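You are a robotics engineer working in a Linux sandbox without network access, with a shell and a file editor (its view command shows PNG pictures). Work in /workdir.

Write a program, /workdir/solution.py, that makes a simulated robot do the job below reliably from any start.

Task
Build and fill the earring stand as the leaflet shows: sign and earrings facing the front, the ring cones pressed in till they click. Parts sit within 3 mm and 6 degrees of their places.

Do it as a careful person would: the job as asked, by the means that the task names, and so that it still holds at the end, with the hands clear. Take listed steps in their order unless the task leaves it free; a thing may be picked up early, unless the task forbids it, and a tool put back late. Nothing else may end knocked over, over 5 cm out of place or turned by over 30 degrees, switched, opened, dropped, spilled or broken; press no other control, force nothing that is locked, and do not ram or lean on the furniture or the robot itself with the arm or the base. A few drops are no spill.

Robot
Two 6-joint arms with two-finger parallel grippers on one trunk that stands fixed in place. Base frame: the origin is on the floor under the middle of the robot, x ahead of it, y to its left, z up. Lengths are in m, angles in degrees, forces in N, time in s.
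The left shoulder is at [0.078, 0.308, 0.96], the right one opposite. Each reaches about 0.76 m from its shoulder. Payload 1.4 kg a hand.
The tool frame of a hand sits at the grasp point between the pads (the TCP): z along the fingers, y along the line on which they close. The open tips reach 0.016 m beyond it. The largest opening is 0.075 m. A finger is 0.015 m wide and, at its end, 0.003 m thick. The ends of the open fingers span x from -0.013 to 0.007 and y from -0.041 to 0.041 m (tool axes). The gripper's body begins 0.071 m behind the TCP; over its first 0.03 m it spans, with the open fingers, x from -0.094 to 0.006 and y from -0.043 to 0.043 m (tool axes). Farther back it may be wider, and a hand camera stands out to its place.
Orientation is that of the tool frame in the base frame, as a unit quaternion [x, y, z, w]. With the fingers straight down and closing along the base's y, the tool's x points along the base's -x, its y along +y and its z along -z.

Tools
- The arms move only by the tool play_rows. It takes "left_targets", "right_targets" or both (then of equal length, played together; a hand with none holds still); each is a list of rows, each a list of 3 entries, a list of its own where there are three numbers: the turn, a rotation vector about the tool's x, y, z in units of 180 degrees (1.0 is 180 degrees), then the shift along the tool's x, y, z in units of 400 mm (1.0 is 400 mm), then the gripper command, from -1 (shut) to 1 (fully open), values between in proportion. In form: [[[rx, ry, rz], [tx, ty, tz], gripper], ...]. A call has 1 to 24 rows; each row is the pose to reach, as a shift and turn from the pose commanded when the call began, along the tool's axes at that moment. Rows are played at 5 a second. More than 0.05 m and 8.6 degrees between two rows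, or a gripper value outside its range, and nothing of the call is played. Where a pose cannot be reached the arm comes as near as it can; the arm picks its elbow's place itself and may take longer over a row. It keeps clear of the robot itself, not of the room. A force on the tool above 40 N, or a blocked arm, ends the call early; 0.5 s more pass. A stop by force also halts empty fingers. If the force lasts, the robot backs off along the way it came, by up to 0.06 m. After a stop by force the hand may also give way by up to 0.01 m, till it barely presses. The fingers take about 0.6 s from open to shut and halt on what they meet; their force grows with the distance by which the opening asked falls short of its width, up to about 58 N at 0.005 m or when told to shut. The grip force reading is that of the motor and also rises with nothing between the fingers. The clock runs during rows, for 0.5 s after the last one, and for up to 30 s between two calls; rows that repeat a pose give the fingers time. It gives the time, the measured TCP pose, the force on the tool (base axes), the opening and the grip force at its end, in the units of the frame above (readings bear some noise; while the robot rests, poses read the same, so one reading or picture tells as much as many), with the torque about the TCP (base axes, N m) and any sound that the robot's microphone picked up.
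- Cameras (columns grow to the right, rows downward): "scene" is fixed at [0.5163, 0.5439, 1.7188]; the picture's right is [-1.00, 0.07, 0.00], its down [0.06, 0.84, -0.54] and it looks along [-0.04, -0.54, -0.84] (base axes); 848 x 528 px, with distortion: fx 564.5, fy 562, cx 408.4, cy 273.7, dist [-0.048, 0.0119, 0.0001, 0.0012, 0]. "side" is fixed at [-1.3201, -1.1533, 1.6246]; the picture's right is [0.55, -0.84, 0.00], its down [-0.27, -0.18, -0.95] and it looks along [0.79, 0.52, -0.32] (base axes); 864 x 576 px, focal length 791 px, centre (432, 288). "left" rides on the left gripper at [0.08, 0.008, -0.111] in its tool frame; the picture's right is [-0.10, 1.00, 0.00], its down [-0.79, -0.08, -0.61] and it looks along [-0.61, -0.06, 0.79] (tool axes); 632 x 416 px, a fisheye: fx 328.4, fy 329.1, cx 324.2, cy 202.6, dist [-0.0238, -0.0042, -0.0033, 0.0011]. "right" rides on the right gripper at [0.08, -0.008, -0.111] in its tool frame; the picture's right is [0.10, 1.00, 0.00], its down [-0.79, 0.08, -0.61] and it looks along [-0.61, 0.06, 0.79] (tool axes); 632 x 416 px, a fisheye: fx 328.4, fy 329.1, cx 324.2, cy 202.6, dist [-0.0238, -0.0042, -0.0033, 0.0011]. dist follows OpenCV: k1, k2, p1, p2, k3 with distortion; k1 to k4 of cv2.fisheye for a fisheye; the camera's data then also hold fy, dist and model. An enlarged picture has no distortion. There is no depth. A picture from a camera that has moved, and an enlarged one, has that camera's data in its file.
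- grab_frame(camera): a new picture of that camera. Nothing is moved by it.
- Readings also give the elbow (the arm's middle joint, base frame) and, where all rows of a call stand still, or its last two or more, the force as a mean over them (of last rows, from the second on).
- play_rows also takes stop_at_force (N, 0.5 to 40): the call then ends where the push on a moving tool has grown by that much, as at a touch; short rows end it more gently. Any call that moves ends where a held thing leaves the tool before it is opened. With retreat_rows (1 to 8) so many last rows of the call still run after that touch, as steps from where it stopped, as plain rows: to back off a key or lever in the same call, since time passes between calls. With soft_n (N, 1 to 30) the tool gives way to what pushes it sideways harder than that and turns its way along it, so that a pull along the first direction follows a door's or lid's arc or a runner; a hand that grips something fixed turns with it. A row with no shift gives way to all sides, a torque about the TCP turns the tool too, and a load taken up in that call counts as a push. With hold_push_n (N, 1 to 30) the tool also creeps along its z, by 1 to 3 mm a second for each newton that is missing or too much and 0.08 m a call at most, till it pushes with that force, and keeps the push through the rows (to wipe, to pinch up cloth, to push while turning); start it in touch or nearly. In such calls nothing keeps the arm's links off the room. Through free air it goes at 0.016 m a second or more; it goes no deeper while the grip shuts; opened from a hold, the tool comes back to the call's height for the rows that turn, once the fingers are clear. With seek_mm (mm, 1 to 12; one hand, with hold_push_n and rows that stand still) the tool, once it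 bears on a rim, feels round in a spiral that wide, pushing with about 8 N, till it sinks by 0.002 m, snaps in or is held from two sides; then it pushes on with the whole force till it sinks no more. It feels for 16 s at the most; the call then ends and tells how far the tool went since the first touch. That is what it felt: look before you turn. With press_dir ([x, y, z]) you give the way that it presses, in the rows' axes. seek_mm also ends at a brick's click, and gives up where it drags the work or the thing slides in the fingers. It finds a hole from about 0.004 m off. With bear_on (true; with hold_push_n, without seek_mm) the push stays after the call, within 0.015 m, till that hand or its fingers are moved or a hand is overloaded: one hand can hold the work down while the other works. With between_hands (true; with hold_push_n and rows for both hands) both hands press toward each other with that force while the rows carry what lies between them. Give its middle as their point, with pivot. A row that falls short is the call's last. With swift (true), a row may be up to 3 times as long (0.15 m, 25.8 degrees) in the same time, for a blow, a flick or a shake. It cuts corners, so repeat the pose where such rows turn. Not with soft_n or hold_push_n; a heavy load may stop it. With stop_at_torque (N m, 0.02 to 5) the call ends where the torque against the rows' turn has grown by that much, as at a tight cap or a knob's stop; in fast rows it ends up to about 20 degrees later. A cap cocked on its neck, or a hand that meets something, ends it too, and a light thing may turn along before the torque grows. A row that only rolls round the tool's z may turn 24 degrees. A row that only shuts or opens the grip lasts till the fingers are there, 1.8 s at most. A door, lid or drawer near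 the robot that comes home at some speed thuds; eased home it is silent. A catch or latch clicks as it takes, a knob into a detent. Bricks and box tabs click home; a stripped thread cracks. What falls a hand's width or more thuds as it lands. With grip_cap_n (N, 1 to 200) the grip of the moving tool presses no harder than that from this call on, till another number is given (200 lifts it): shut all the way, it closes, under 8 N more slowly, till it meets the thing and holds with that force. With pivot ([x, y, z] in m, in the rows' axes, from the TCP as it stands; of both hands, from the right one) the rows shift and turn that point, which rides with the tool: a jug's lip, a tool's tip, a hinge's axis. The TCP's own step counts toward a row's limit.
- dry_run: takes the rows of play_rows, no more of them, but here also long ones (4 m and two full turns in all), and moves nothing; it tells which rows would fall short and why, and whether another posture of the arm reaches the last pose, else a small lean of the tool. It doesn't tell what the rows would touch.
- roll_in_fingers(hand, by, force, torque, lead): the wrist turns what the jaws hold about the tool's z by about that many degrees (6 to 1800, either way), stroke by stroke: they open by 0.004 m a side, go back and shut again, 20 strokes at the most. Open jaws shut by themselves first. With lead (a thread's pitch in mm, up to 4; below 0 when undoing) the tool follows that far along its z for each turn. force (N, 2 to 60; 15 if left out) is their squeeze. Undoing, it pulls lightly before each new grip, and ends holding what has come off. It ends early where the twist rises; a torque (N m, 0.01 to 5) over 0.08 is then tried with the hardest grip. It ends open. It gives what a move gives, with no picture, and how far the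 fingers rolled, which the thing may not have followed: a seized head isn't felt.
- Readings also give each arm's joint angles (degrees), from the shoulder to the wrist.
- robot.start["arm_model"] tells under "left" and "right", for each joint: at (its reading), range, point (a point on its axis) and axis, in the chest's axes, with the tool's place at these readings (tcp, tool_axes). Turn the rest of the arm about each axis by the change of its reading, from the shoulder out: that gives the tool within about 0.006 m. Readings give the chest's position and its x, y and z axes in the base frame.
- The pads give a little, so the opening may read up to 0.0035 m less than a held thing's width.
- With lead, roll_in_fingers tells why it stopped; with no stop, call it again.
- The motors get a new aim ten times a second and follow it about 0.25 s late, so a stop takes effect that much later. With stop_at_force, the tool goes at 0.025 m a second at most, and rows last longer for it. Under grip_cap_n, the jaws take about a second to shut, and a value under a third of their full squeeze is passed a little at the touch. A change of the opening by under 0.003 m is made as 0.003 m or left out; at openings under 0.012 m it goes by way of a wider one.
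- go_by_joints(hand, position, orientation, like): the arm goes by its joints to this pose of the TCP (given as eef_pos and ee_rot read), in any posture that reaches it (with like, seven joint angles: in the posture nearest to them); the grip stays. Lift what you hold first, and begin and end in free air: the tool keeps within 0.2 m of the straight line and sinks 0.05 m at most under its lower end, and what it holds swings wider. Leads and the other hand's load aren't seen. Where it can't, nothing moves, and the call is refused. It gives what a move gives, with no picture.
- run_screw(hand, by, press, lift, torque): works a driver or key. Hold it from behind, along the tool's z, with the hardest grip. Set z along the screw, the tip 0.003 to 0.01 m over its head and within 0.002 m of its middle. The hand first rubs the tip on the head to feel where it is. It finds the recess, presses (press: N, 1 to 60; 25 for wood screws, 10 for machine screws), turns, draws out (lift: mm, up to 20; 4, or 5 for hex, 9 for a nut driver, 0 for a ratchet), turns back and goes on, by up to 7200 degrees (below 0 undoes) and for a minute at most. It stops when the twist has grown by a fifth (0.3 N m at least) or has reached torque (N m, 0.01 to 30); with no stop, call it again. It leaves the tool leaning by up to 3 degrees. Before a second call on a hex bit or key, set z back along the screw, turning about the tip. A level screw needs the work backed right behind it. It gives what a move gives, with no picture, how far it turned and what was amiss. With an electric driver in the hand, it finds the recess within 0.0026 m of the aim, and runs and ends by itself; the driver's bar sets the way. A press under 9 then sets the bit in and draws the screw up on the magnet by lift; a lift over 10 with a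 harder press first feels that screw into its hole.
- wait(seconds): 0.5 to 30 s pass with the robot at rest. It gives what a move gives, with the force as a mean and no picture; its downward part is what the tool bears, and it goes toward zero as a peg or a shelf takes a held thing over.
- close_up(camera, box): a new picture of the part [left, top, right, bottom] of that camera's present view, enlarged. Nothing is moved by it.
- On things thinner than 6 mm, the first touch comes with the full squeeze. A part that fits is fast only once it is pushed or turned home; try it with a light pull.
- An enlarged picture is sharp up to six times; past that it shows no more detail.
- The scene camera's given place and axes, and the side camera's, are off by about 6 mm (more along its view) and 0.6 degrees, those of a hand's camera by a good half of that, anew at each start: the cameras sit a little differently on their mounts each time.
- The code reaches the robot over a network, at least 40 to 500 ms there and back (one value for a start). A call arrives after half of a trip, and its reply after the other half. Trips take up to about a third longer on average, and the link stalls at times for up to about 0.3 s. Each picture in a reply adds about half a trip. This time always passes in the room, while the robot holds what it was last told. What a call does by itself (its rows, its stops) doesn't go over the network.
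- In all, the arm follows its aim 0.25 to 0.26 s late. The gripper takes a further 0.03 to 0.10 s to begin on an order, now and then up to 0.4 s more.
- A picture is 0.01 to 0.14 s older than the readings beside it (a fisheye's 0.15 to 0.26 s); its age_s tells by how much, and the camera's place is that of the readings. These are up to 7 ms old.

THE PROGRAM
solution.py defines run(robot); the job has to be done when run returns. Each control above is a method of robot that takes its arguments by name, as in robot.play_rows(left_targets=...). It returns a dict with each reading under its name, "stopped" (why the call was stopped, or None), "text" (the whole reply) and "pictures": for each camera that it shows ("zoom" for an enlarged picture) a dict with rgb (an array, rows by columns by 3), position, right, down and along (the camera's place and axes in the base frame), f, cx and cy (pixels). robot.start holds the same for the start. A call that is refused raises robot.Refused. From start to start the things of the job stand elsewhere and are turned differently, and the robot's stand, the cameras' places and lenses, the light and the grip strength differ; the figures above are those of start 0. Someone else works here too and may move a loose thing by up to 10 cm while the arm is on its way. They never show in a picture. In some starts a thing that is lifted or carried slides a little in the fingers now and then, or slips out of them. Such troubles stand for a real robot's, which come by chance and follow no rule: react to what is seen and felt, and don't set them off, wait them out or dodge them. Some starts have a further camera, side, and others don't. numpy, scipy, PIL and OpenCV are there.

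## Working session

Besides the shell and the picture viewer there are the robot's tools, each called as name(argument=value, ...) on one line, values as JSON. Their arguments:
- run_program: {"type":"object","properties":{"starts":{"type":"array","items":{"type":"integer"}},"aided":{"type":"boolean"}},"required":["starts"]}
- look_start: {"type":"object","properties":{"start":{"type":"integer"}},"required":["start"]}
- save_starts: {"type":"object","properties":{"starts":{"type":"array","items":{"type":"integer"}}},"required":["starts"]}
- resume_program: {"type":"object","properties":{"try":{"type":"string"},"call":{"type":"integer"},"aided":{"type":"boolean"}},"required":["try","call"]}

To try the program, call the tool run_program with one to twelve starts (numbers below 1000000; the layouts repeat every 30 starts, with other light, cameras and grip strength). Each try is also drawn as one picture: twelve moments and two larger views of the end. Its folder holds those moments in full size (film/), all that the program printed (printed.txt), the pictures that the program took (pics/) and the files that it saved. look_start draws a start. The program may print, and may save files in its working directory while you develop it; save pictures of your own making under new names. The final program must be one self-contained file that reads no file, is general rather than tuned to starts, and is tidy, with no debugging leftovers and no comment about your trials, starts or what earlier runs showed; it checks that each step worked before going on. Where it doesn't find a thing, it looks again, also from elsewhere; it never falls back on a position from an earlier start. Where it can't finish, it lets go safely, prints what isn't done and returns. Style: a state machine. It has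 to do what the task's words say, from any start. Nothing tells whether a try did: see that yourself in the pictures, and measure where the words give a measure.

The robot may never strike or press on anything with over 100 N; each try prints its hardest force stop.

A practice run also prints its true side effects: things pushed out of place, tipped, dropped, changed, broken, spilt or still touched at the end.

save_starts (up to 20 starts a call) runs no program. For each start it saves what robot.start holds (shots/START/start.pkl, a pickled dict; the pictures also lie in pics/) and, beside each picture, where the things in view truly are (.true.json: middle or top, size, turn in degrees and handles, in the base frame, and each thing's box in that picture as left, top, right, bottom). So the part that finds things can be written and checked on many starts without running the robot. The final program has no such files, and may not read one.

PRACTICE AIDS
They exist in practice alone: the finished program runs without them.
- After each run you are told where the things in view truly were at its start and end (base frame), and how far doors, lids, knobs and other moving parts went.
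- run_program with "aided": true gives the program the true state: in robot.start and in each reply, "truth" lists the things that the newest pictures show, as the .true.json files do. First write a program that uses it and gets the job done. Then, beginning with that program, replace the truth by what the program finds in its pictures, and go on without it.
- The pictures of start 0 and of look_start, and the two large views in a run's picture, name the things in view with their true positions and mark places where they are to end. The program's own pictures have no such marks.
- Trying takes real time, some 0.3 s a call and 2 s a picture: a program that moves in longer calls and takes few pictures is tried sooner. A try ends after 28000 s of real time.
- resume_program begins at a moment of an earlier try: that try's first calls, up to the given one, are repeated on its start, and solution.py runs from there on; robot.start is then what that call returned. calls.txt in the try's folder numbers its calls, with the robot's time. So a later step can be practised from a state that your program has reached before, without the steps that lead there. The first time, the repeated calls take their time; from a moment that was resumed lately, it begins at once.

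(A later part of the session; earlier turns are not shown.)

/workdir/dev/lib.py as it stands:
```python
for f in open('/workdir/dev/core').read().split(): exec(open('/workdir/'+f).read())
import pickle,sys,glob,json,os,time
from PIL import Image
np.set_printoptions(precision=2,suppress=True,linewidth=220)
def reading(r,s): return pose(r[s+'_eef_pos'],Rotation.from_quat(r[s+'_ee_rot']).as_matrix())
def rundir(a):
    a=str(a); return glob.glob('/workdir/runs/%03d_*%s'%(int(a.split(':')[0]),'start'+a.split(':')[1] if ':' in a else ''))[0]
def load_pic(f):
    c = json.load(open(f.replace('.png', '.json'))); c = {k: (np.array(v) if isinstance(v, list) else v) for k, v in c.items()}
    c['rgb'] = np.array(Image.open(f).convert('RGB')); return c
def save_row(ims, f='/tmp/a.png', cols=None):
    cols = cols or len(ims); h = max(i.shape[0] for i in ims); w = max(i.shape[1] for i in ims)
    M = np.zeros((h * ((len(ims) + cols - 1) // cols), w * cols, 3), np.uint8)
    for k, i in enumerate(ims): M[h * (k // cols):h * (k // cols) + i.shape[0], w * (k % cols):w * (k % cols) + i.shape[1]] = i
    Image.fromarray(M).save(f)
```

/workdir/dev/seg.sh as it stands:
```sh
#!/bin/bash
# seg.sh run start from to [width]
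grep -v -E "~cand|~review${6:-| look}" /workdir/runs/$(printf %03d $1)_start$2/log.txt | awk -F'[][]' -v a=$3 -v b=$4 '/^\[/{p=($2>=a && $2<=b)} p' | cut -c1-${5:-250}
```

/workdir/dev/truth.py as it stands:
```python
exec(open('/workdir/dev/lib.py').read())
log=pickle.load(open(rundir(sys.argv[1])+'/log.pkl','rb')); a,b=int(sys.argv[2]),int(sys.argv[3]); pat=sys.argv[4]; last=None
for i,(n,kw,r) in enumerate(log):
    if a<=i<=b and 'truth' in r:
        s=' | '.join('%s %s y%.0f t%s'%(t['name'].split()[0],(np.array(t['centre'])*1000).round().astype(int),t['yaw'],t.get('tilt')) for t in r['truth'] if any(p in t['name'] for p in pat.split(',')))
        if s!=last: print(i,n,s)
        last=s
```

run_program(starts=[244,245,246,247,248,249,250,251,252,253,254,255], aided=true)

```text
start 244: the program ran to its end; ended at 1386 s after 794 calls; force stops 0; side effects: none; picture: runs/039_start244/film.png
truly, at the start (base frame, m): stepped cheek middle [0.438, 0.14, 0.843], turned -90.0 degrees; stepped cheek middle [0.438, 0.195, 0.843], turned -90.0 degrees; slotted card rail middle [0.225, 0.243, 0.763], turned 74.0 degrees; slotted card rail middle [0.275, -0.05, 0.763], turned -90.0 degrees; slotted card rail middle [0.279, -0.337, 0.763], turned 85.0 degrees; earring sign middle [0.425, 0.305, 0.777], turned 0.0 degrees; red earring card middle [0.372, -0.389, 0.783], turned -90.0 degrees; blue earring card middle [0.372, -0.317, 0.783], turned -90.0 degrees; green earring card middle [0.372, -0.245, 0.783], turned -90.0 degrees; green earring card middle [0.427, -0.245, 0.783], turned -90.0 degrees; red earring card middle [0.427, -0.389, 0.783], turned -90.0 degrees; blue earring card middle [0.427, -0.317, 0.783], turned -90.0 degrees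; blue earring card middle [0.482, -0.317, 0.783], turned -90.0 degrees; green earring card middle [0.482, -0.245, 0.783], turned -90.0 degrees; red earring card middle [0.482, -0.389, 0.783], turned -90.0 degrees; ring cone middle [0.405, 0.25, 0.787], turned -90.0 degrees
truly, at the end (base frame, m): stepped cheek middle [0.448, -0.147, 0.847], turned -90.0 degrees; stepped cheek middle [0.449, 0.049, 0.847], turned -90.0 degrees; slotted card rail middle [0.396, -0.049, 0.794], turned 90.0 degrees; slotted card rail middle [0.472, -0.049, 0.85], turned -90.0 degrees; slotted card rail middle [0.434, -0.049, 0.822], turned -90.0 degrees; earring sign middle [0.505, -0.049, 0.928], turned -90.0 degrees; red earring card middle [0.468, -0.112, 0.878], turned -90.0 degrees; blue earring card middle [0.469, 0.012, 0.878], turned -90.0 degrees; green earring card middle [0.468, -0.05, 0.878], turned -90.0 degrees; green earring card middle [0.431, 0.012, 0.85], turned -90.0 degrees; red earring card middle [0.431, -0.05, 0.85], turned -90.0 degrees; blue earring card middle [0.43, -0.112, 0.85], turned -90.0 degrees; blue earring card middle [0.393, -0.05, 0.822], turned -90.0 degrees; green earring card middle [0.392, -0.112, 0.822], turned -90.0 degrees; red earring card middle [0.393, 0.012, 0.822], turned -90.0 degrees; ring cone middle [0.355, -0.133, 0.792], turned -91.0 degrees
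The earring stand is built and filled.

start 245: the program ran to its end; ended at 1698 s after 894 calls; force stops 0; side effects: none; picture: runs/039_start245/film.png
truly, at the start (base frame, m): stepped cheek middle [0.538, 0.09, 0.843], turned -90.0 degrees; stepped cheek middle [0.538, 0.145, 0.843], turned -90.0 degrees; slotted card rail middle [0.37, 0.165, 0.763], turned -90.0 degrees; slotted card rail middle [0.375, -0.1, 0.763], turned -90.0 degrees; slotted card rail middle [0.385, -0.365, 0.763], turned -90.0 degrees; earring sign middle [0.525, 0.255, 0.777], turned 0.0 degrees; red earring card middle [0.472, -0.439, 0.783], turned -90.0 degrees; blue earring card middle [0.472, -0.367, 0.783], turned -90.0 degrees; green earring card middle [0.472, -0.295, 0.783], turned -90.0 degrees; green earring card middle [0.527, -0.295, 0.783], turned -90.0 degrees; red earring card middle [0.527, -0.439, 0.783], turned -90.0 degrees; blue earring card middle [0.527, -0.367, 0.783], turned -90.0 degrees; blue earring card middle [0.582, -0.367, 0.783], turned -90.0 degrees; green earring card middle [0.582, -0.295, 0.783], turned -90.0 degrees; red earring card middle [0.582, -0.439, 0.783], turned -90.0 degrees; ring cone middle [0.505, 0.2, 0.787], turned -90.0 degrees
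truly, at the end (base frame, m): stepped cheek middle [0.443, -0.167, 0.847], turned -89.0 degrees; stepped cheek middle [0.441, 0.029, 0.847], turned -89.0 degrees; slotted card rail middle [0.389, -0.07, 0.794], turned -89.0 degrees; slotted card rail middle [0.465, -0.069, 0.85], turned -90.0 degrees; slotted card rail middle [0.427, -0.07, 0.822], turned -90.0 degrees; earring sign middle [0.497, -0.068, 0.928], turned -90.0 degrees; red earring card middle [0.462, -0.131, 0.878], turned -90.0 degrees; blue earring card middle [0.461, -0.007, 0.878], turned -90.0 degrees; green earring card middle [0.461, -0.069, 0.878], turned -90.0 degrees; green earring card middle [0.423, -0.008, 0.85], turned -90.0 degrees; red earring card middle [0.423, -0.07, 0.85], turned -90.0 degrees; blue earring card middle [0.424, -0.132, 0.85], turned -90.0 degrees; blue earring card middle [0.385, -0.07, 0.822], turned -89.0 degrees; green earring card middle [0.386, -0.133, 0.822], turned -89.0 degrees; red earring card middle [0.384, -0.009, 0.822], turned -89.0 degrees; ring cone middle [0.349, -0.155, 0.792], turned -89.0 degrees
fetch: the left arm fell short: out of reach
The earring stand is built and filled.

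start 246: the program ran to its end; ended at 1619 s after 769 calls; force stops 0; side effects: none; picture: runs/039_start246/film.png
truly, at the start (base frame, m): stepped cheek middle [0.538, 0.29, 0.843], turned -90.0 degrees; stepped cheek middle [0.538, 0.345, 0.843], turned -90.0 degrees; slotted card rail middle [0.328, 0.362, 0.763], turned 84.0 degrees; slotted card rail middle [0.375, 0.1, 0.763], turned -90.0 degrees; slotted card rail middle [0.398, -0.217, 0.763], turned 69.0 degrees; earring sign middle [0.525, 0.455, 0.777], turned 0.0 degrees; red earring card middle [0.472, -0.239, 0.783], turned -90.0 degrees; blue earring card middle [0.472, -0.167, 0.783], turned -90.0 degrees; green earring card middle [0.472, -0.095, 0.783], turned -90.0 degrees; green earring card middle [0.527, -0.095, 0.783], turned -90.0 degrees; red earring card middle [0.527, -0.239, 0.783], turned -90.0 degrees; blue earring card middle [0.527, -0.167, 0.783], turned -90.0 degrees; blue earring card middle [0.582, -0.167, 0.783], turned -90.0 degrees; green earring card middle [0.582, -0.095, 0.783], turned -90.0 degrees; red earring card middle [0.582, -0.239, 0.783], turned -90.0 degrees; ring cone middle [0.505, 0.4, 0.787], turned -90.0 degrees
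truly, at the end (base frame, m): stepped cheek middle [0.449, -0.01, 0.847], turned -89.0 degrees; stepped cheek middle [0.447, 0.186, 0.847], turned -89.0 degrees; slotted card rail middle [0.394, 0.088, 0.797], turned -89.0 degrees; slotted card rail middle [0.471, 0.089, 0.85], turned 91.0 degrees; slotted card rail middle [0.433, 0.088, 0.822], turned 91.0 degrees; earring sign middle [0.504, 0.089, 0.928], turned -89.0 degrees; red earring card middle [0.468, 0.027, 0.878], turned -89.0 degrees; blue earring card middle [0.467, 0.152, 0.878], turned -89.0 degrees; green earring card middle [0.467, 0.09, 0.878], turned -89.0 degrees; green earring card middle [0.429, 0.15, 0.85], turned -89.0 degrees; red earring card middle [0.43, 0.088, 0.85], turned -89.0 degrees; blue earring card middle [0.431, 0.026, 0.85], turned -89.0 degrees; blue earring card middle [0.582, -0.167, 0.783], turned -90.0 degrees; green earring card middle [0.473, -0.24, 0.783], turned -90.0 degrees; red earring card middle [0.582, -0.239, 0.783], turned -90.0 degrees; ring cone middle [0.505, 0.4, 0.787], turned -90.0 degrees
fit_in: the card has slid in the fingers
fit_in: the card has slid in the fingers
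fit_in: the right hand does not get to its place
survey: a sign is not found
plan: no grip serves for the bottom rail
plan: no grip serves for the bottom rail
Not done: bottom rail, sign, green card of the bottom row, blue card of the bottom row, red card of the bottom row, right ring cone, left ring cone.

start 247: the program ran to its end; ended at 1540 s after 859 calls; force stops 0; side effects: none; picture: runs/039_start247/film.png
truly, at the start (base frame, m): stepped cheek middle [0.538, 0.09, 0.843], turned -90.0 degrees; stepped cheek middle [0.538, 0.145, 0.843], turned -90.0 degrees; slotted card rail middle [0.542, 0.294, 0.763], turned 1.0 degrees; slotted card rail middle [0.375, -0.1, 0.763], turned -90.0 degrees; slotted card rail middle [0.414, -0.424, 0.763], turned 78.0 degrees; earring sign middle [0.525, 0.255, 0.777], turned 0.0 degrees; red earring card middle [0.472, -0.439, 0.783], turned -90.0 degrees; blue earring card middle [0.472, -0.367, 0.783], turned -90.0 degrees; green earring card middle [0.472, -0.295, 0.783], turned -90.0 degrees; green earring card middle [0.527, -0.295, 0.783], turned -90.0 degrees; red earring card middle [0.527, -0.439, 0.783], turned -90.0 degrees; blue earring card middle [0.527, -0.367, 0.783], turned -90.0 degrees; blue earring card middle [0.582, -0.367, 0.783], turned -90.0 degrees; green earring card middle [0.582, -0.295, 0.783], turned -90.0 degrees; red earring card middle [0.582, -0.439, 0.783], turned -90.0 degrees; ring cone middle [0.505, 0.2, 0.787], turned -90.0 degrees
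truly, at the end (base frame, m): stepped cheek middle [0.439, -0.168, 0.847], turned -89.0 degrees; stepped cheek middle [0.436, 0.028, 0.847], turned -89.0 degrees; slotted card rail middle [0.385, -0.072, 0.794], turned -89.0 degrees; slotted card rail middle [0.461, -0.07, 0.85], turned 91.0 degrees; slotted card rail middle [0.423, -0.071, 0.822], turned -89.0 degrees; earring sign middle [0.493, -0.069, 0.928], turned -89.0 degrees; red earring card middle [0.458, -0.133, 0.878], turned -89.0 degrees; blue earring card middle [0.456, -0.009, 0.878], turned -89.0 degrees; green earring card middle [0.457, -0.071, 0.878], turned -89.0 degrees; green earring card middle [0.418, -0.009, 0.85], turned -89.0 degrees; red earring card middle [0.419, -0.072, 0.85], turned -89.0 degrees; blue earring card middle [0.42, -0.133, 0.85], turned -89.0 degrees; blue earring card middle [0.382, -0.072, 0.822], turned -89.0 degrees; green earring card middle [0.382, -0.134, 0.822], turned -89.0 degrees; red earring card middle [0.38, -0.01, 0.822], turned -89.0 degrees; ring cone middle [0.346, -0.157, 0.792], turned -89.0 degrees
The earring stand is built and filled.

start 248: the program ran to its end; ended at 1608 s after 902 calls; force stops 0; side effects: none; picture: runs/039_start248/film.png
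truly, at the start (base frame, m): stepped cheek middle [0.538, 0.19, 0.843], turned -90.0 degrees; stepped cheek middle [0.538, 0.245, 0.843], turned -90.0 degrees; slotted card rail middle [0.37, 0.265, 0.763], turned -90.0 degrees; slotted card rail middle [0.375, 0.0, 0.763], turned -90.0 degrees; slotted card rail middle [0.397, -0.282, 0.763], turned -79.0 degrees; earring sign middle [0.525, 0.355, 0.777], turned 0.0 degrees; red earring card middle [0.472, -0.339, 0.783], turned -90.0 degrees; blue earring card middle [0.472, -0.267, 0.783], turned -90.0 degrees; green earring card middle [0.472, -0.195, 0.783], turned -90.0 degrees; green earring card middle [0.527, -0.195, 0.783], turned -90.0 degrees; red earring card middle [0.527, -0.339, 0.783], turned -90.0 degrees; blue earring card middle [0.527, -0.267, 0.783], turned -90.0 degrees; blue earring card middle [0.582, -0.267, 0.783], turned -90.0 degrees; green earring card middle [0.582, -0.195, 0.783], turned -90.0 degrees; red earring card middle [0.582, -0.339, 0.783], turned -90.0 degrees; ring cone middle [0.505, 0.3, 0.787], turned -90.0 degrees
truly, at the end (base frame, m): stepped cheek middle [0.444, -0.073, 0.847], turned -90.0 degrees; stepped cheek middle [0.443, 0.123, 0.847], turned -90.0 degrees; slotted card rail middle [0.429, 0.025, 0.822], turned -90.0 degrees; slotted card rail middle [0.467, 0.025, 0.85], turned -90.0 degrees; slotted card rail middle [0.391, 0.025, 0.794], turned -90.0 degrees; earring sign middle [0.5, 0.025, 0.928], turned -90.0 degrees; red earring card middle [0.463, -0.037, 0.878], turned -90.0 degrees; blue earring card middle [0.463, 0.088, 0.878], turned -90.0 degrees; green earring card middle [0.463, 0.025, 0.878], turned -90.0 degrees; green earring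 card middle [0.425, 0.086, 0.85], turned -90.0 degrees; red earring card middle [0.425, 0.024, 0.85], turned -90.0 degrees; blue earring card middle [0.426, -0.037, 0.85], turned -90.0 degrees; blue earring card middle [0.387, 0.025, 0.822], turned -90.0 degrees; green earring card middle [0.39, -0.038, 0.822], turned -90.0 degrees; red earring card middle [0.387, 0.087, 0.822], turned -90.0 degrees; ring cone middle [0.35, -0.06, 0.792], turned -90.0 degrees
The earring stand is built and filled.

start 249: the program ran to its end; ended at 1597 s after 770 calls; force stops 0; side effects: none; picture: runs/039_start249/film.png
truly, at the start (base frame, m): stepped cheek middle [0.438, 0.14, 0.843], turned -90.0 degrees; stepped cheek middle [0.438, 0.195, 0.843], turned -90.0 degrees; slotted card rail middle [0.245, 0.25, 0.763], turned 105.0 degrees; slotted card rail middle [0.275, -0.05, 0.763], turned -90.0 degrees; slotted card rail middle [0.4, -0.482, 0.751], turned 8.0 degrees; earring sign middle [0.425, 0.305, 0.777], turned 0.0 degrees; red earring card middle [0.372, -0.389, 0.783], turned -90.0 degrees; blue earring card middle [0.372, -0.317, 0.783], turned -90.0 degrees; green earring card middle [0.372, -0.245, 0.783], turned -90.0 degrees; green earring card middle [0.427, -0.245, 0.783], turned -90.0 degrees; red earring card middle [0.427, -0.389, 0.783], turned -90.0 degrees; blue earring card middle [0.427, -0.317, 0.783], turned -90.0 degrees; blue earring card middle [0.482, -0.317, 0.783], turned -90.0 degrees; green earring card middle [0.482, -0.245, 0.783], turned -90.0 degrees; red earring card middle [0.482, -0.389, 0.783], turned -90.0 degrees; ring cone middle [0.405, 0.25, 0.787], turned -90.0 degrees
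truly, at the end (base frame, m): stepped cheek middle [0.449, -0.147, 0.847], turned -90.0 degrees; stepped cheek middle [0.449, 0.049, 0.847], turned -90.0 degrees; slotted card rail middle [0.434, -0.049, 0.822], turned 90.0 degrees; slotted card rail middle [0.472, -0.049, 0.85], turned -90.0 degrees; slotted card rail middle [0.396, -0.049, 0.794], turned 90.0 degrees; earring sign middle [0.505, -0.049, 0.928], turned -90.0 degrees; red earring card middle [0.469, -0.111, 0.878], turned -90.0 degrees; blue earring card middle [0.469, 0.014, 0.878], turned -90.0 degrees; green earring card middle [0.469, -0.049, 0.878], turned -90.0 degrees; green earring card middle [0.431, 0.012, 0.85], turned -90.0 degrees; red earring card middle [0.431, -0.05, 0.85], turned -90.0 degrees; blue earring card middle [0.431, -0.112, 0.85], turned -90.0 degrees; blue earring card middle [0.393, -0.05, 0.822], turned -90.0 degrees; green earring card middle [0.393, -0.112, 0.822], turned -90.0 degrees; red earring card middle [0.393, 0.012, 0.822], turned -90.0 degrees; ring cone middle [0.356, -0.134, 0.792], turned -90.0 degrees
The earring stand is built and filled.

start 250: the program ran to its end; ended at 1601 s after 816 calls; force stops 0; side effects: none; picture: runs/039_start250/film.png
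truly, at the start (base frame, m): stepped cheek middle [0.538, 0.29, 0.843], turned -90.0 degrees; stepped cheek middle [0.538, 0.345, 0.843], turned -90.0 degrees; slotted card rail middle [0.294, 0.352, 0.748], turned -90.0 degrees; slotted card rail middle [0.352, 0.066, 0.763], turned -90.0 degrees; slotted card rail middle [0.385, -0.165, 0.763], turned -90.0 degrees; earring sign middle [0.525, 0.455, 0.777], turned 0.0 degrees; red earring card middle [0.472, -0.239, 0.783], turned -90.0 degrees; blue earring card middle [0.472, -0.167, 0.783], turned -90.0 degrees; green earring card middle [0.472, -0.095, 0.783], turned -90.0 degrees; green earring card middle [0.527, -0.095, 0.783], turned -90.0 degrees; red earring card middle [0.527, -0.239, 0.783], turned -90.0 degrees; blue earring card middle [0.527, -0.167, 0.783], turned -90.0 degrees; blue earring card middle [0.582, -0.167, 0.783], turned -90.0 degrees; green earring card middle [0.582, -0.095, 0.783], turned -90.0 degrees; red earring card middle [0.582, -0.239, 0.783], turned -90.0 degrees; ring cone middle [0.505, 0.4, 0.787], turned -90.0 degrees
truly, at the end (base frame, m): stepped cheek middle [0.445, -0.013, 0.847], turned -90.0 degrees; stepped cheek middle [0.445, 0.183, 0.847], turned -90.0 degrees; slotted card rail middle [0.43, 0.086, 0.822], turned 90.0 degrees; slotted card rail middle [0.468, 0.085, 0.85], turned -90.0 degrees; slotted card rail middle [0.358, 0.053, 0.783], turned -98.0 degrees; earring sign middle [0.501, 0.085, 0.928], turned -90.0 degrees; red earring card middle [0.465, 0.024, 0.878], turned -90.0 degrees; blue earring card middle [0.464, 0.147, 0.878], turned -90.0 degrees; green earring card middle [0.465, 0.085, 0.878], turned -90.0 degrees; green earring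 card middle [0.426, 0.148, 0.85], turned -90.0 degrees; red earring card middle [0.426, 0.085, 0.85], turned -90.0 degrees; blue earring card middle [0.427, 0.023, 0.85], turned -90.0 degrees; blue earring card middle [0.582, -0.167, 0.783], turned -90.0 degrees; green earring card middle [0.379, -0.262, 0.755], turned -96.0 degrees; red earring card middle [0.582, -0.239, 0.783], turned -90.0 degrees; ring cone middle [0.505, 0.4, 0.787], turned -90.0 degrees
fit_in: the card has slid in the fingers
hand_over: the card sits badly in the hand
survey: a card is not found
survey: a card is not found
survey: a card is not found
survey: a card is not found
Not done: bottom rail, green card of the bottom row, blue card of the bottom row, red card of the bottom row, right ring cone, left ring cone.

start 251: the program ran to its end; ended at 1440 s after 863 calls; force stops 0; side effects: none; picture: runs/039_start251/film.png
truly, at the start (base frame, m): stepped cheek middle [0.538, 0.19, 0.843], turned -90.0 degrees; stepped cheek middle [0.538, 0.245, 0.843], turned -90.0 degrees; slotted card rail middle [0.34, 0.315, 0.763], turned -114.0 degrees; slotted card rail middle [0.375, 0.0, 0.763], turned -90.0 degrees; slotted card rail middle [0.385, -0.265, 0.763], turned -90.0 degrees; earring sign middle [0.525, 0.355, 0.777], turned 0.0 degrees; red earring card middle [0.472, -0.339, 0.783], turned -90.0 degrees; blue earring card middle [0.472, -0.267, 0.783], turned -90.0 degrees; green earring card middle [0.472, -0.195, 0.783], turned -90.0 degrees; green earring card middle [0.527, -0.195, 0.783], turned -90.0 degrees; red earring card middle [0.527, -0.339, 0.783], turned -90.0 degrees; blue earring card middle [0.527, -0.267, 0.783], turned -90.0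 degrees; blue earring card middle [0.582, -0.267, 0.783], turned -90.0 degrees; green earring card middle [0.582, -0.195, 0.783], turned -90.0 degrees; red earring card middle [0.582, -0.339, 0.783], turned -90.0 degrees; ring cone middle [0.505, 0.3, 0.787], turned -90.0 degrees
truly, at the end (base frame, m): stepped cheek middle [0.443, -0.085, 0.847], turned -89.0 degrees; stepped cheek middle [0.44, 0.111, 0.847], turned -89.0 degrees; slotted card rail middle [0.389, 0.011, 0.794], turned 91.0 degrees; slotted card rail middle [0.465, 0.013, 0.85], turned -89.0 degrees; slotted card rail middle [0.427, 0.012, 0.822], turned -89.0 degrees; earring sign middle [0.497, 0.014, 0.928], turned -89.0 degrees; red earring card middle [0.462, -0.049, 0.878], turned -89.0 degrees; blue earring card middle [0.46, 0.075, 0.878], turned -89.0 degrees; green earring card middle [0.461, 0.012, 0.878], turned -89.0 degrees; green earring card middle [0.422, 0.074, 0.85], turned -89.0 degrees; red earring card middle [0.423, 0.012, 0.85], turned -89.0 degrees; blue earring card middle [0.424, -0.05, 0.85], turned -89.0 degrees; blue earring card middle [0.385, 0.011, 0.822], turned -89.0 degrees; green earring card middle [0.386, -0.051, 0.822], turned -89.0 degrees; red earring card middle [0.384, 0.073, 0.822], turned -89.0 degrees; ring cone middle [0.349, -0.074, 0.792], turned -89.0 degrees
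The earring stand is built and filled.

start 252: the program ran to its end; ended at 1394 s after 821 calls; force stops 0; side effects: none; picture: runs/039_start252/film.png
truly, at the start (base frame, m): stepped cheek middle [0.538, 0.19, 0.843], turned -90.0 degrees; stepped cheek middle [0.538, 0.245, 0.843], turned -90.0 degrees; slotted card rail middle [0.369, 0.24, 0.763], turned -134.0 degrees; slotted card rail middle [0.375, 0.0, 0.763], turned -90.0 degrees; slotted card rail middle [0.385, -0.265, 0.763], turned -90.0 degrees; earring sign middle [0.525, 0.355, 0.777], turned 0.0 degrees; red earring card middle [0.472, -0.339, 0.783], turned -90.0 degrees; blue earring card middle [0.472, -0.267, 0.783], turned -90.0 degrees; green earring card middle [0.472, -0.195, 0.783], turned -90.0 degrees; green earring card middle [0.527, -0.195, 0.783], turned -90.0 degrees; red earring card middle [0.527, -0.339, 0.783], turned -90.0 degrees; blue earring card middle [0.527, -0.267, 0.783], turned -90.0 degrees; blue earring card middle [0.582, -0.267, 0.783], turned -90.0 degrees; green earring card middle [0.582, -0.195, 0.783], turned -90.0 degrees; red earring card middle [0.582, -0.339, 0.783], turned -90.0 degrees; ring cone middle [0.505, 0.3, 0.787], turned -90.0 degrees
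truly, at the end (base frame, m): stepped cheek middle [0.455, -0.077, 0.847], turned -89.0 degrees; stepped cheek middle [0.453, 0.119, 0.847], turned -89.0 degrees; slotted card rail middle [0.401, 0.02, 0.794], turned 91.0 degrees; slotted card rail middle [0.477, 0.021, 0.85], turned -89.0 degrees; slotted card rail middle [0.439, 0.021, 0.822], turned -89.0 degrees; earring sign middle [0.51, 0.021, 0.928], turned -90.0 degrees; red earring card middle [0.474, -0.041, 0.878], turned -89.0 degrees; blue earring card middle [0.473, 0.084, 0.878], turned -89.0 degrees; green earring card middle [0.473, 0.021, 0.878], turned -89.0 degrees; green earring card middle [0.435, 0.083, 0.85], turned -89.0 degrees; red earring card middle [0.436, 0.02, 0.85], turned -89.0 degrees; blue earring card middle [0.436, -0.042, 0.85], turned -89.0 degrees; blue earring card middle [0.397, 0.02, 0.822], turned -89.0 degrees; green earring card middle [0.398, -0.042, 0.822], turned -89.0 degrees; red earring card middle [0.397, 0.082, 0.822], turned -89.0 degrees; ring cone middle [0.361, -0.065, 0.792], turned -89.0 degrees
The earring stand is built and filled.

start 253: the program ran to its end; ended at 1811 s after 877 calls; force stops 0; side effects: none; picture: runs/039_start253/film.png
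truly, at the start (base frame, m): stepped cheek middle [0.538, 0.24, 0.843], turned -90.0 degrees; stepped cheek middle [0.538, 0.295, 0.843], turned -90.0 degrees; slotted card rail middle [0.35, 0.318, 0.763], turned 110.0 degrees; slotted card rail middle [0.375, 0.05, 0.763], turned -90.0 degrees; slotted card rail middle [0.385, -0.215, 0.763], turned -90.0 degrees; earring sign middle [0.525, 0.405, 0.777], turned 0.0 degrees; red earring card middle [0.472, -0.289, 0.783], turned -90.0 degrees; blue earring card middle [0.472, -0.217, 0.783], turned -90.0 degrees; green earring card middle [0.472, -0.145, 0.783], turned -90.0 degrees; green earring card middle [0.527, -0.145, 0.783], turned -90.0 degrees; red earring card middle [0.527, -0.289, 0.783], turned -90.0 degrees; blue earring card middle [0.527, -0.217, 0.783], turned -90.0 degrees; blue earring card middle [0.582, -0.217, 0.783], turned -90.0 degrees; green earring card middle [0.582, -0.145, 0.783], turned -90.0 degrees; red earring card middle [0.582, -0.289, 0.783], turned -90.0 degrees; ring cone middle [0.505, 0.35, 0.787], turned -90.0 degrees
truly, at the end (base frame, m): stepped cheek middle [0.452, -0.061, 0.847], turned -89.0 degrees; stepped cheek middle [0.45, 0.135, 0.847], turned -89.0 degrees; slotted card rail middle [0.398, 0.036, 0.794], turned 90.0 degrees; slotted card rail middle [0.474, 0.038, 0.85], turned -90.0 degrees; slotted card rail middle [0.436, 0.037, 0.822], turned 91.0 degrees; earring sign middle [0.507, 0.038, 0.928], turned -89.0 degrees; red earring card middle [0.471, -0.024, 0.878], turned -90.0 degrees; blue earring card middle [0.47, 0.1, 0.878], turned -90.0 degrees; green earring card middle [0.471, 0.037, 0.878], turned -90.0 degrees; green earring card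 middle [0.432, 0.098, 0.85], turned -89.0 degrees; red earring card middle [0.432, 0.037, 0.85], turned -89.0 degrees; blue earring card middle [0.433, -0.025, 0.85], turned -89.0 degrees; blue earring card middle [0.395, 0.036, 0.822], turned -90.0 degrees; green earring card middle [0.395, -0.026, 0.822], turned -90.0 degrees; red earring card middle [0.394, 0.098, 0.822], turned -90.0 degrees; ring cone middle [0.358, -0.049, 0.792], turned -89.0 degrees
fetch: the rail is not where it was
The earring stand is built and filled.

start 254: the program ran to its end; ended at 1944 s after 945 calls; force stops 0; side effects: none; picture: runs/039_start254/film.png
truly, at the start (base frame, m): stepped cheek middle [0.538, 0.29, 0.843], turned -90.0 degrees; stepped cheek middle [0.538, 0.345, 0.843], turned -90.0 degrees; slotted card rail middle [0.332, 0.4, 0.763], turned -95.0 degrees; slotted card rail middle [0.359, 0.113, 0.763], turned 104.0 degrees; slotted card rail middle [0.379, -0.193, 0.763], turned 85.0 degrees; earring sign middle [0.525, 0.455, 0.777], turned 0.0 degrees; red earring card middle [0.472, -0.239, 0.783], turned -90.0 degrees; blue earring card middle [0.472, -0.167, 0.783], turned -90.0 degrees; green earring card middle [0.472, -0.095, 0.783], turned -90.0 degrees; green earring card middle [0.527, -0.095, 0.783], turned -90.0 degrees; red earring card middle [0.527, -0.239, 0.783], turned -90.0 degrees; blue earring card middle [0.527, -0.167, 0.783], turned -90.0 degrees; blue earring card middle [0.582, -0.167, 0.783], turned -90.0 degrees; green earring card middle [0.582, -0.095, 0.783], turned -90.0 degrees; red earring card middle [0.582, -0.239, 0.783], turned -90.0 degrees; ring cone middle [0.505, 0.4, 0.787], turned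 -90.0 degrees
truly, at the end (base frame, m): stepped cheek middle [0.441, -0.012, 0.847], turned -90.0 degrees; stepped cheek middle [0.441, 0.184, 0.847], turned -90.0 degrees; slotted card rail middle [0.388, 0.086, 0.794], turned 90.0 degrees; slotted card rail middle [0.464, 0.087, 0.85], turned 90.0 degrees; slotted card rail middle [0.426, 0.086, 0.822], turned 90.0 degrees; earring sign middle [0.497, 0.086, 0.928], turned -90.0 degrees; red earring card middle [0.46, 0.025, 0.878], turned -90.0 degrees; blue earring card middle [0.46, 0.149, 0.878], turned -90.0 degrees; green earring card middle [0.46, 0.087, 0.878], turned -90.0 degrees; green earring card middle [0.422, 0.149, 0.85], turned -90.0 degrees; red earring card middle [0.422, 0.086, 0.85], turned -90.0 degrees; blue earring card middle [0.422, 0.024, 0.85], turned -90.0 degrees; blue earring card middle [0.384, 0.086, 0.822], turned -90.0 degrees; green earring card middle [0.384, 0.023, 0.822], turned -90.0 degrees; red earring card middle [0.384, 0.147, 0.822], turned -90.0 degrees; ring cone middle [0.347, 0.001, 0.792], turned -90.0 degrees
park: the left arm fell short: stopped in row 10 (left hand): the held thing left the tool; the commanded pose is now the measured one
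The earring stand is built and filled.

start 255: the program ran to its end; ended at 1398 s after 772 calls; force stops 0; side effects: none; picture: runs/039_start255/film.png
truly, at the start (base frame, m): stepped cheek middle [0.538, 0.24, 0.843], turned -90.0 degrees; stepped cheek middle [0.538, 0.295, 0.843], turned -90.0 degrees; slotted card rail middle [0.37, 0.315, 0.763], turned -90.0 degrees; slotted card rail middle [0.375, 0.05, 0.763], turned -90.0 degrees; slotted card rail middle [0.426, -0.364, 0.762], turned 95.0 degrees; earring sign middle [0.525, 0.405, 0.777], turned 0.0 degrees; red earring card middle [0.472, -0.289, 0.783], turned -90.0 degrees; blue earring card middle [0.472, -0.217, 0.783], turned -90.0 degrees; green earring card middle [0.472, -0.145, 0.783], turned -90.0 degrees; green earring card middle [0.527, -0.145, 0.783], turned -90.0 degrees; red earring card middle [0.527, -0.289, 0.783], turned -90.0 degrees; blue earring card middle [0.527, -0.217, 0.783], turned -90.0 degrees; blue earring card middle [0.582, -0.217, 0.783], turned -90.0 degrees; green earring card middle [0.582, -0.145, 0.783], turned -90.0 degrees; red earring card middle [0.582, -0.289, 0.783], turned -90.0 degrees; ring cone middle [0.505, 0.35, 0.787], turned -90.0 degrees
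truly, at the end (base frame, m): stepped cheek middle [0.44, -0.06, 0.847], turned -89.0 degrees; stepped cheek middle [0.439, 0.136, 0.847], turned -89.0 degrees; slotted card rail middle [0.425, 0.038, 0.822], turned -90.0 degrees; slotted card rail middle [0.462, 0.039, 0.85], turned -90.0 degrees; slotted card rail middle [0.386, 0.038, 0.797], turned 90.0 degrees; earring sign middle [0.495, 0.039, 0.928], turned -90.0 degrees; red earring card middle [0.462, -0.023, 0.878], turned -90.0 degrees; blue earring card middle [0.461, 0.101, 0.878], turned -90.0 degrees; green earring card middle [0.462, 0.039, 0.878], turned -90.0 degrees; green earring card middle [0.424, 0.1, 0.85], turned -90.0 degrees; red earring card middle [0.424, 0.038, 0.85], turned -90.0 degrees; blue earring card middle [0.422, -0.023, 0.85], turned -90.0 degrees; blue earring card middle [0.582, -0.217, 0.783], turned -90.0 degrees; green earring card middle [0.366, -0.311, 0.755], turned -90.0 degrees; red earring card middle [0.582, -0.289, 0.783], turned -90.0 degrees; ring cone middle [0.505, 0.35, 0.787], turned -90.0 degrees
fit_in: the card has slid in the fingers
fit_in: the card has slid in the fingers
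fit_in: a pose is out of the right arm's reach
survey: a base is not found
survey: a cheek is not found
survey: a card is not found
Not done: right cheek, left cheek, top rail, middle rail, bottom rail, sign, red card of the top row, green card of the top row, blue card of the top row, blue card of the middle row, red card of the middle row, green card of the middle row, green card of the bottom row, blue card of the bottom row, red card of the bottom row, right ring cone, left ring cone.
```

```bash
cd /workdir; for s in 246 250 255; do echo "#### $s"; grep -n -E "=====|TROUBLE|sits|FAILED|MISSED" runs/039_start$s/log.txt | cut -c1-170 | tail -22; done
```

```text
#### 246
181:[397]    sits red card of the top row [-0.7 -0.2  0.1] [-0.  -0.1  0. ]
182:[397]    ===== fit_in card left [ 0.67  0.   -0.74] [466.6  95.3 849.9] [-4.  0. 35.]
196:[435]    sits green card of the top row [-0.5  0.7  0.1] [ 0.1 -0.1 -0.1]
197:[435]    ===== fit_in card left [ 0.85  0.   -0.53] [465.9 157.8 850.1] [-4.  0. 35.]
214:[477]    sits blue card of the top row [-0.5  0.2  0.2] [ 0.  -0.1 -0. ]
215:[477]    ===== fit_in card right [ 0.67  0.   -0.74] [428.4  32.8 822.5] [-4.  0. 35.]
231:[517]    sits blue card of the middle row [-0.8  0.1  0.5] [-0.  -0.   0.1]
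232:[517]    ===== fit_in card right [ 0.67  0.   -0.74] [427.9  94.8 822.4] [-4.  0. 35.]
246:[554]    sits red card of the middle row [-1.1 -0.3  0.2] [ 0.1 -0.2 -0.1]
247:[554]    ===== fit_in card left [ 0.85  0.   -0.53] [427.5 156.5 822.1] [-4.  0. 35.]
261:[593]    sits green card of the middle row [-0.5  0.4  0.1] [ 0.  -0.1 -0. ]
262:[593]    ===== fit_in card right [ 0.67  0.   -0.74] [390.9  32.5 794.2] [-4.  0. 35.]
276:[633]    TROUBLE the card has slid in the fingers [0. 0. 0.] [0. 0. 0.]
279:[638]    TROUBLE the card has slid in the fingers [0. 0. 0.] [0. 0. 0.]
283:[648]    TROUBLE the right hand does not get to its place [0. 0. 0.] [0. 0. 0.]
320:[684]    sits bottom rail [-6.5  0.6  3.4] [-0.3 27.   0.4]
321:[684]    sits blue card of the top row [-2.9  0.9  1.4] [-0.1 -0.2  0.3]
322:[684]    TROUBLE a sign is not found [0. 0. 0.] [0. 0. 0.]
359:[713]    sits blue card of the top row [-2.9  0.9  1.4] [-0.1 -0.2  0.3]
369:[739]    TROUBLE no grip serves for the bottom rail [0. 0. 0.] [0. 0. 0.]
405:[766]    sits blue card of the top row [-2.9  0.9  1.4] [-0.1 -0.2  0.3]
406:[766]    TROUBLE no grip serves for the bottom rail [0. 0. 0.] [0. 0. 0.]
#### 250
168:[362]    sits bottom rail [-0.3 -0.1  0. ] [-0.  -0.7 -0.1]
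169:[362]    ===== fit_in sign left [ 0.   -0.83 -0.56] [497.7  85.5 905.9] [ 0. 45. 36.]
187:[414]    sits sign [-0.6 -0.3  0.3] [-0.  -0.3  0. ]
188:[414]    ===== fit_in card right [ 0.77  0.   -0.64] [463.7  24.4 849.7] [-4.  0. 35.]
206:[458]    sits red card of the top row [-0.8 -0.1  0.2] [-0.  -0.1  0. ]
207:[458]    ===== fit_in card right [ 0.77  0.   -0.64] [464.8  85.6 849.8] [-4.  0. 35.]
223:[496]    sits green card of the top row [ 0.  -0.2  0.3] [-0.   0.   0.1]
224:[496]    ===== fit_in card right [ 0.85  0.   -0.53] [465.3 148.  849.6] [-4.  0. 35.]
240:[535]    sits blue card of the top row [-1.8 -0.9  0.2] [-0.1 -0.3  0.1]
241:[535]    ===== fit_in card right [ 0.67  0.   -0.74] [425.9  23.5 821.7] [-4.  0. 35.]
255:[571]    sits blue card of the middle row [-0.8 -0.1  0.3] [-0.1 -0.1  0.1]
256:[571]    ===== fit_in card right [ 0.67  0.   -0.74] [426.3  86.4 822. ] [-4.  0. 35.]
270:[608]    sits red card of the middle row [-0.6 -0.4  0.3] [-0.1 -0.1  0.1]
271:[608]    ===== fit_in card left [ 0.85  0.   -0.53] [426.6 148.5 822. ] [-4.  0. 35.]
286:[648]    sits green card of the middle row [-0.3  0.4 -0. ] [-0. -0. -0.]
287:[648]    ===== fit_in card right [ 0.67  0.   -0.74] [387.6  24.5 793.9] [-4.  0. 35.]
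302:[687]    TROUBLE the card has slid in the fingers [0. 0. 0.] [0. 0. 0.]
303:[687]    TROUBLE the card sits badly in the hand [0. 0. 0.] [0. 0. 0.]
396:[732]    TROUBLE a card is not found [0. 0. 0.] [0. 0. 0.]
433:[759]    TROUBLE a card is not found [0. 0. 0.] [0. 0. 0.]
470:[786]    TROUBLE a card is not found [0. 0. 0.] [0. 0. 0.]
507:[813]    TROUBLE a card is not found [0. 0. 0.] [0. 0. 0.]
#### 255
167:[312]    sits bottom rail [-0.6  0.7  0. ] [-0.2 -0.1  0.2]
168:[312]    ===== fit_in sign left [ 0.   -0.83 -0.56] [500.4  31.7 906.2] [ 0. 45. 36.]
184:[355]    sits sign [ 0.3 -0.  -0. ] [-0.1 -0.  -0.2]
185:[355]    ===== fit_in card right [ 0.77  0.   -0.64] [467.7 -32.1 849.3] [-4.  0. 35.]
205:[404]    sits red card of the top row [-1.1 -0.4  0.1] [-0.1 -0.2  0. ]
206:[404]    ===== fit_in card right [ 0.67  0.   -0.74] [466.4  30.5 849.5] [-4.  0. 35.]
222:[442]    sits green card of the top row [ 0.1 -0.3  0.2] [ 0.1  0.  -0. ]
223:[442]    ===== fit_in card right [ 0.77  0.   -0.64] [464.6  93.5 849.5] [-4.  0. 35.]
245:[490]    sits blue card of the top row [-1.7 -0.2 -0.1] [ 0.2 -0.3 -0. ]
246:[490]    ===== fit_in card right [ 0.67  0.   -0.74] [427.4 -31.1 822.4] [-4.  0. 35.]
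264:[534]    sits blue card of the middle row [-0.8 -0.1  0.5] [-0.1 -0.   0.1]
265:[534]    ===== fit_in card right [ 0.67  0.   -0.74] [427.8  30.5 822.2] [-4.  0. 35.]
281:[574]    sits red card of the middle row [-1.3 -0.8  0.2] [ 0.1 -0.2  0. ]
282:[574]    ===== fit_in card right [ 0.67  0.   -0.74] [427.3  93.1 821.6] [-4.  0. 35.]
298:[613]    sits green card of the middle row [-2.  -1.2  0.4] [ 0.2 -0.2  0.1]
299:[613]    ===== fit_in card right [ 0.67  0.   -0.74] [388.9 -31.5 794.3] [-4.  0. 35.]
314:[651]    TROUBLE the card has slid in the fingers [0. 0. 0.] [0. 0. 0.]
317:[656]    TROUBLE the card has slid in the fingers [0. 0. 0.] [0. 0. 0.]
323:[671]    TROUBLE a pose is out of the right arm's reach [0. 0. 0.] [0. 0. 0.]
402:[707]    TROUBLE a base is not found [0. 0. 0.] [0. 0. 0.]
537:[734]    TROUBLE a cheek is not found [0. 0. 0.] [0. 0. 0.]
598:[762]    TROUBLE a card is not found [0. 0. 0.] [0. 0. 0.]
```

```bash
cd /workdir; dev/seg.sh 39 246 593 650 330 NONE; python3 dev/truth.py 39:246 612 650 "green earring" | cut -c1-200;  dev/seg.sh 39 250 648 690 330 NONE; dev/seg.sh 39 255 613 672 330 NONE
```

```text
[593]      look114 l 0.80/1068 cam 1.1 0.1 base 0.81/967 moved 0.2 0.2 cheek 0.82/33 moved 0.1 0.1 cheek 0.78/143 moved 0.1 0.1 rail 0.83/439 moved 0.0 0.7 card 0.87/105 moved 0.6 0.1 0.4s
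[593]    sits green card of the middle row [-0.5  0.4  0.1] [ 0.  -0.1 -0. ]
[593]    ===== fit_in card right [ 0.67  0.   -0.74] [390.9  32.5 794.2] [-4.  0. 35.]
[598]      look115 r 0.71/474 cam 4.9 0.6 card 0.79/70 moved 0.4 0.3 0.6s
[601]      look116 r 0.70/727 cam 2.6 0.2 card 0.81/88 moved 0.4 0.1 0.6s
[601]    hover [-1.3  1.7  1. ] [-0.3 -0.1  0.1]
[603]    grip 43.7 [ 2.  -0.7 -0.4] [ 0.2  0.1 -0. ]
[605]    lifted [ 0.1 -0.2  9.6] [0.1 0.4 0.3]
[608]      look117 r 0.72/852 cam 1.4 0.2 card 0.91/81 moved 2.6 0.7 0.7s
[614]      look118 r 0.71/1554 cam 1.7 0.1 card 0.88/78 moved 0.5 0.1 base 0.71/974 moved 0.2 0.4 cheek 0.80/96 moved 0.6 0.3 cheek 0.59/47 moved 0.1 0.4 rail 0.76/393 moved 0.3 1.0 2.2s
[617]      look119 r 0.67/1392 cam 1.5 0.2 card 0.86/80 moved 0.1 0.0 base 0.68/850 moved 0.5 0.2 cheek 0.81/96 moved 0.2 0.4 cheek 0.63/39 moved 0.3 0.5 rail 0.70/404 moved 0.2 0.4 1.0s
[617]    hover [ 1.4  1.1 -0.3] [0.1 0.7 0.1]
[620]      look120 r 0.67/1407 cam 0.8 0.1 card 0.85/79 moved 0.1 0.0 base 0.67/861 moved 0.2 0.1 cheek 0.83/93 moved 0.1 0.2 cheek 0.65/39 moved 0.1 0.3 rail 0.69/401 moved 0.1 0.2 1.0s
[620]    hover [ 0.2 -1.1  0.7] [ 0.   0.1 -0. ]
[633]      look121 r 0.62/1283 cam 1.4 0.2 card 0.80/31 moved 0.1 0.0 base 0.63/822 moved 1.0 0.7 cheek 0.79/88 moved 1.1 0.7 cheek 0.67/33 moved 0.1 0.4 rail 0.60/381 moved 1.0 0.7 2.1s
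[633]       ~hand  18.43 [-6. -0. 32.] [  0. -23.  -0.] 0.40/79 ev 1
[633]    TROUBLE the card has slid in the fingers [0. 0. 0.] [0. 0. 0.]
[638]      look122 r 0.60/1482 cam 1.8 0.4 card 0.45/88 moved 1.7 1.9 base 0.55/883 moved 1.1 0.7 cheek 0.83/57 moved 2.6 2.4 cheek 0.67/47 moved 1.5 0.7 rail 0.47/396 moved 6.9 9.9 4.0s
[638]       ~hand  37.84 [ 4. -0. 23.] [ 0. 19.  0.] 0.44/82 ev 5
[638]    TROUBLE the card has slid in the fingers [0. 0. 0.] [0. 0. 0.]
[643]      look123 r 0.66/1591 cam 1.6 0.3 card 0.89/81 moved 0.2 0.8 base 0.61/981 moved 1.0 0.9 cheek 0.78/67 moved 1.6 2.1 cheek 0.59/46 moved 1.1 1.0 rail 0.58/398 moved 2.5 18.5 3.6s
[648]      look124 r 0.57/1551 cam 1.4 0.3 card 0.87/78 moved 0.1 0.2 base 0.46/956 moved 4.6 2.8 cheek 0.48/75 moved 0.9 1.7 cheek 0.61/51 moved 1.8 1.1 rail 0.59/423 moved 3.5 3.7 3.9s
[648]    hover [ 9.1  6.8 24.2] [  2.5 -10.5  -2.4]
[648]    TROUBLE the right hand does not get to its place [0. 0. 0.] [0. 0. 0.]
612 close_up green [468  90 878] y-90 t4 | green [429 152 850] y-89 t4 | green [395  25 881] y-90 t8
615 play_rows green [468  90 878] y-90 t4 | green [429 152 850] y-89 t4 | green [395  27 837] y-89 t6
618 play_rows green [468  90 878] y-90 t4 | green [429 152 850] y-89 t4 | green [393  25 838] y-89 t6
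621 play_rows green [468  90 878] y-90 t4 | green [429 152 850] y-89 t4 | green [393  25 833] y-89 t6
622 play_rows green [468  90 878] y-90 t4 | green [429 152 850] y-89 t4 | green [394  26 833] y-89 t6
624 play_rows green [468  90 878] y-90 t4 | green [429 152 850] y-89 t4 | green [395  26 833] y-90 t5
625 play_rows green [468  90 878] y-90 t4 | green [429 152 850] y-89 t4 | green [397  25 830] y-90 t6
626 play_rows green [468  90 878] y-90 t4 | green [429 151 850] y-89 t4 | green [393  25 822] y-90 t2
627 play_rows green [468  90 878] y-90 t4 | green [429 151 850] y-89 t4 | green [393  26 822] y-90 t2
629 play_rows green [468  90 878] y-90 t4 | green [429 151 850] y-89 t4 | green [393  25 822] y-89 t2
632 grab_frame green [468  90 878] y-90 t4 | green [429 151 850] y-89 t4 | green [393  26 822] y-89 t2
634 play_rows green [467  90 878] y-89 t4 | green [428 151 850] y-89 t4 | green [394  24 876] y-90 t29
635 grab_frame green [467  90 878] y-89 t4 | green [428 151 850] y-89 t4 | green [395  24 876] y-90 t29
639 play_rows green [467  90 878] y-89 t4 | green [428 151 850] y-89 t4 | green [397  25 882] y-91 t20
644 play_rows green [478  90 881] y-87 t7 | green [437 152 854] y-88 t11 | green [425  29 867] y-89 t30
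647 grab_frame green [478  90 881] y-87 t7 | green [438 152 854] y-88 t11 | green [425  29 867] y-89 t30
649 play_rows green [479  90 881] y-87 t7 | green [438 152 854] y-88 t11 | green [425  29 867] y-89 t30
[648]      look124 l 0.73/1185 cam 0.9 0.1 base 0.74/1063 moved 0.4 0.2 cheek 0.79/28 moved 0.1 0.2 cheek 0.75/147 moved 0.1 0.1 rail 0.74/463 moved 0.3 0.6 card 0.85/99 moved 0.5 0.0 0.3s
[648]    sits green card of the middle row [-0.3  0.4 -0. ] [-0. -0. -0.]
[648]    ===== fit_in card right [ 0.67  0.   -0.74] [387.6  24.5 793.9] [-4.  0. 35.]
[653]      look125 r 0.71/423 cam 3.9 0.4 card 0.82/68 moved 0.5 0.2 0.5s
[656]      look126 r 0.73/655 cam 2.6 0.4 card 0.86/83 moved 0.4 0.1 0.2s
[656]    hover [-0.3  1.5  1.5] [ 0.4 -0.   0.4]
[658]    grip 43.5 [ 1.6 -1.1 -0.3] [-0.1 -0.2  0.1]
[660]    lifted [ 1.1 -0.3  7.6] [-0.3  0.4  0.1]
[663]    lifted [18.5  6.4 28.7] [ 1.2 -3.7 -0.1]
[666]      look127 r 0.74/638 cam 1.3 0.1 card 0.90/98 moved 0.3 0.2 0.2s
[670]      look128 r 0.74/1617 cam 1.3 0.2 card 0.88/98 moved 0.3 0.1 base 0.73/1012 moved 0.6 0.2 cheek 0.84/88 moved 0.4 0.6 cheek 0.69/45 moved 0.2 0.2 rail 0.79/382 moved 0.4 0.6 1.0s
[673]      look129 r 0.73/1426 cam 1.4 0.2 card 0.87/99 moved 0.0 0.0 base 0.73/859 moved 0.4 0.1 cheek 0.83/100 moved 0.2 0.1 cheek 0.70/36 moved 0.2 0.2 rail 0.74/402 moved 0.2 0.4 1.0s
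[673]    hover [ 1.5  0.8 -1. ] [-0.4  0.7  0.1]
[676]      look130 r 0.73/1428 cam 0.8 0.1 card 0.86/99 moved 0.1 0.1 base 0.74/854 moved 0.2 0.1 cheek 0.84/97 moved 0.1 0.1 cheek 0.66/35 moved 0.1 0.1 rail 0.76/400 moved 0.1 0.1 0.9s
[676]    hover [ 0.5 -0.4 -1.2] [-0.3 -0.3 -0.4]
[687]      look131 r 0.66/1282 cam 1.7 0.2 card 0.80/51 moved 0.2 0.2 base 0.67/830 moved 0.8 0.2 cheek 0.83/90 moved 0.5 0.4 cheek 0.69/33 moved 0.4 0.1 rail 0.65/377 moved 0.8 0.4 1.0s
[687]       ~hand  23.48 [-9. -0. 33.] [ -0. -29.  -0.] 0.48/99 ev 7
[687]    TROUBLE the card has slid in the fingers [0. 0. 0.] [0. 0. 0.]
[687]    TROUBLE the card sits badly in the hand [0. 0. 0.] [0. 0. 0.]
[613]      look127 r 0.73/1288 cam 1.4 0.3 base 0.74/969 moved 0.4 0.3 cheek 0.70/36 moved 0.2 0.1 cheek 0.72/148 moved 0.3 0.2 rail 0.72/409 moved 0.5 0.6 card 0.81/90 moved 2.4 0.3 0.9s
[613]    sits green card of the middle row [-2.  -1.2  0.4] [ 0.2 -0.2  0.1]
[613]    ===== fit_in card right [ 0.67  0.   -0.74] [388.9 -31.5 794.3] [-4.  0. 35.]
[617]      look128 r 0.78/350 cam 1.3 0.2 card 0.84/67 moved 0.6 0.2 0.2s
[620]      look129 r 0.77/577 cam 0.5 0.2 card 0.82/87 moved 0.4 0.2 0.2s
[620]    hover [2.1 1.6 4. ] [ 0.5 -0.3  0.2]
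[623]      look130 r 0.77/665 cam 0.5 0.1 card 0.82/87 moved 0.2 0.2 0.3s
[623]    hover [-0.3 -1.5  0.3] [-0.4 -0.   0.1]
[625]    grip 43.5 [-0.   0.6 -1.2] [ 0.  -0.1  0.4]
[627]    lifted [ 0.7 -0.   6.6] [ 0.1 -0.2  0.1]
[630]    lifted [16.8  5.6 29.9] [ 1.3 -3.9  0.2]
[633]      look131 r 0.79/595 cam 1.0 0.2 card 0.90/94 moved 0.9 0.3 0.3s
[637]      look132 r 0.73/1549 cam 1.3 0.2 card 0.89/95 moved 0.2 0.0 base 0.71/947 moved 0.3 0.5 cheek 0.81/98 moved 0.1 0.8 cheek 0.61/42 moved 0.2 0.6 rail 0.79/391 moved 0.7 0.6 1.1s
[640]      look133 r 0.71/1350 cam 0.5 0.1 card 0.88/95 moved 0.1 0.1 base 0.71/789 moved 0.2 0.3 cheek 0.82/98 moved 0.4 0.2 cheek 0.64/27 moved 0.1 0.1 rail 0.72/367 moved 0.2 0.3 1.1s
[640]    hover [-1.2 -0.1 -1.6] [-0.1  0.5  0.2]
[651]      look134 r 0.67/1230 cam 0.6 0.1 card 0.79/47 moved 0.1 0.1 base 0.67/806 moved 0.2 0.6 cheek 0.81/90 moved 0.3 0.8 cheek 0.68/31 moved 0.2 1.2 rail 0.65/379 moved 0.7 0.1 0.9s
[651]       ~hand  22.62 [-6. -0. 32.] [ -0. -24.  -0.] 0.46/96 ev 4
[651]    TROUBLE the card has slid in the fingers [0. 0. 0.] [0. 0. 0.]
[656]      look135 r 0.59/1466 cam 1.5 0.2 card 0.52/91 moved 1.5 0.5 base 0.52/888 moved 0.7 0.5 cheek 0.78/69 moved 0.6 0.7 cheek 0.65/45 moved 0.3 1.2 rail 0.32/392 moved 4.6 2.0 3.9s
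[656]       ~hand  40.93 [ 5.  0. 22.] [-0. 23. -0.] 0.52/90 ev 9
[656]    TROUBLE the card has slid in the fingers [0. 0. 0.] [0. 0. 0.]
[661]      look136 r 0.62/1506 cam 1.6 0.3 card 0.91/95 moved 0.3 0.6 base 0.52/906 moved 0.4 0.3 cheek 0.82/73 moved 1.0 1.8 cheek 0.57/36 moved 2.2 4.1 rail 0.31/406 moved 6.3 11.7 4.0s
[666]      look137 r 0.70/1420 cam 1.0 0.2 card 0.88/95 moved 0.2 0.4 base 0.66/862 moved 0.8 0.5 cheek 0.81/78 moved 1.1 0.4 cheek 0.55/56 moved 3.5 5.1 rail 0.64/428 moved 4.5 23.5 3.7s
[666]    hover [-0.2 -2.3  2.4] [ -0.4 -23.4  -0.5]
[671]      look138 r 0.55/1363 cam 1.5 0.4 card 0.89/96 moved 0.1 0.6 base 0.43/809 moved 9.7 1.9 cheek 0.34/39 moved 4.1 8.9 cheek 0.36/49 moved 6.3 4.8 rail 0.69/305 moved 6.7 4.9 3.6s
[671]    hover [-7.2  1.4  3.8] [ 5.9 -7.  -0.8]
[671]    TROUBLE a pose is out of the right arm's reach [0. 0. 0.] [0. 0. 0.]
```

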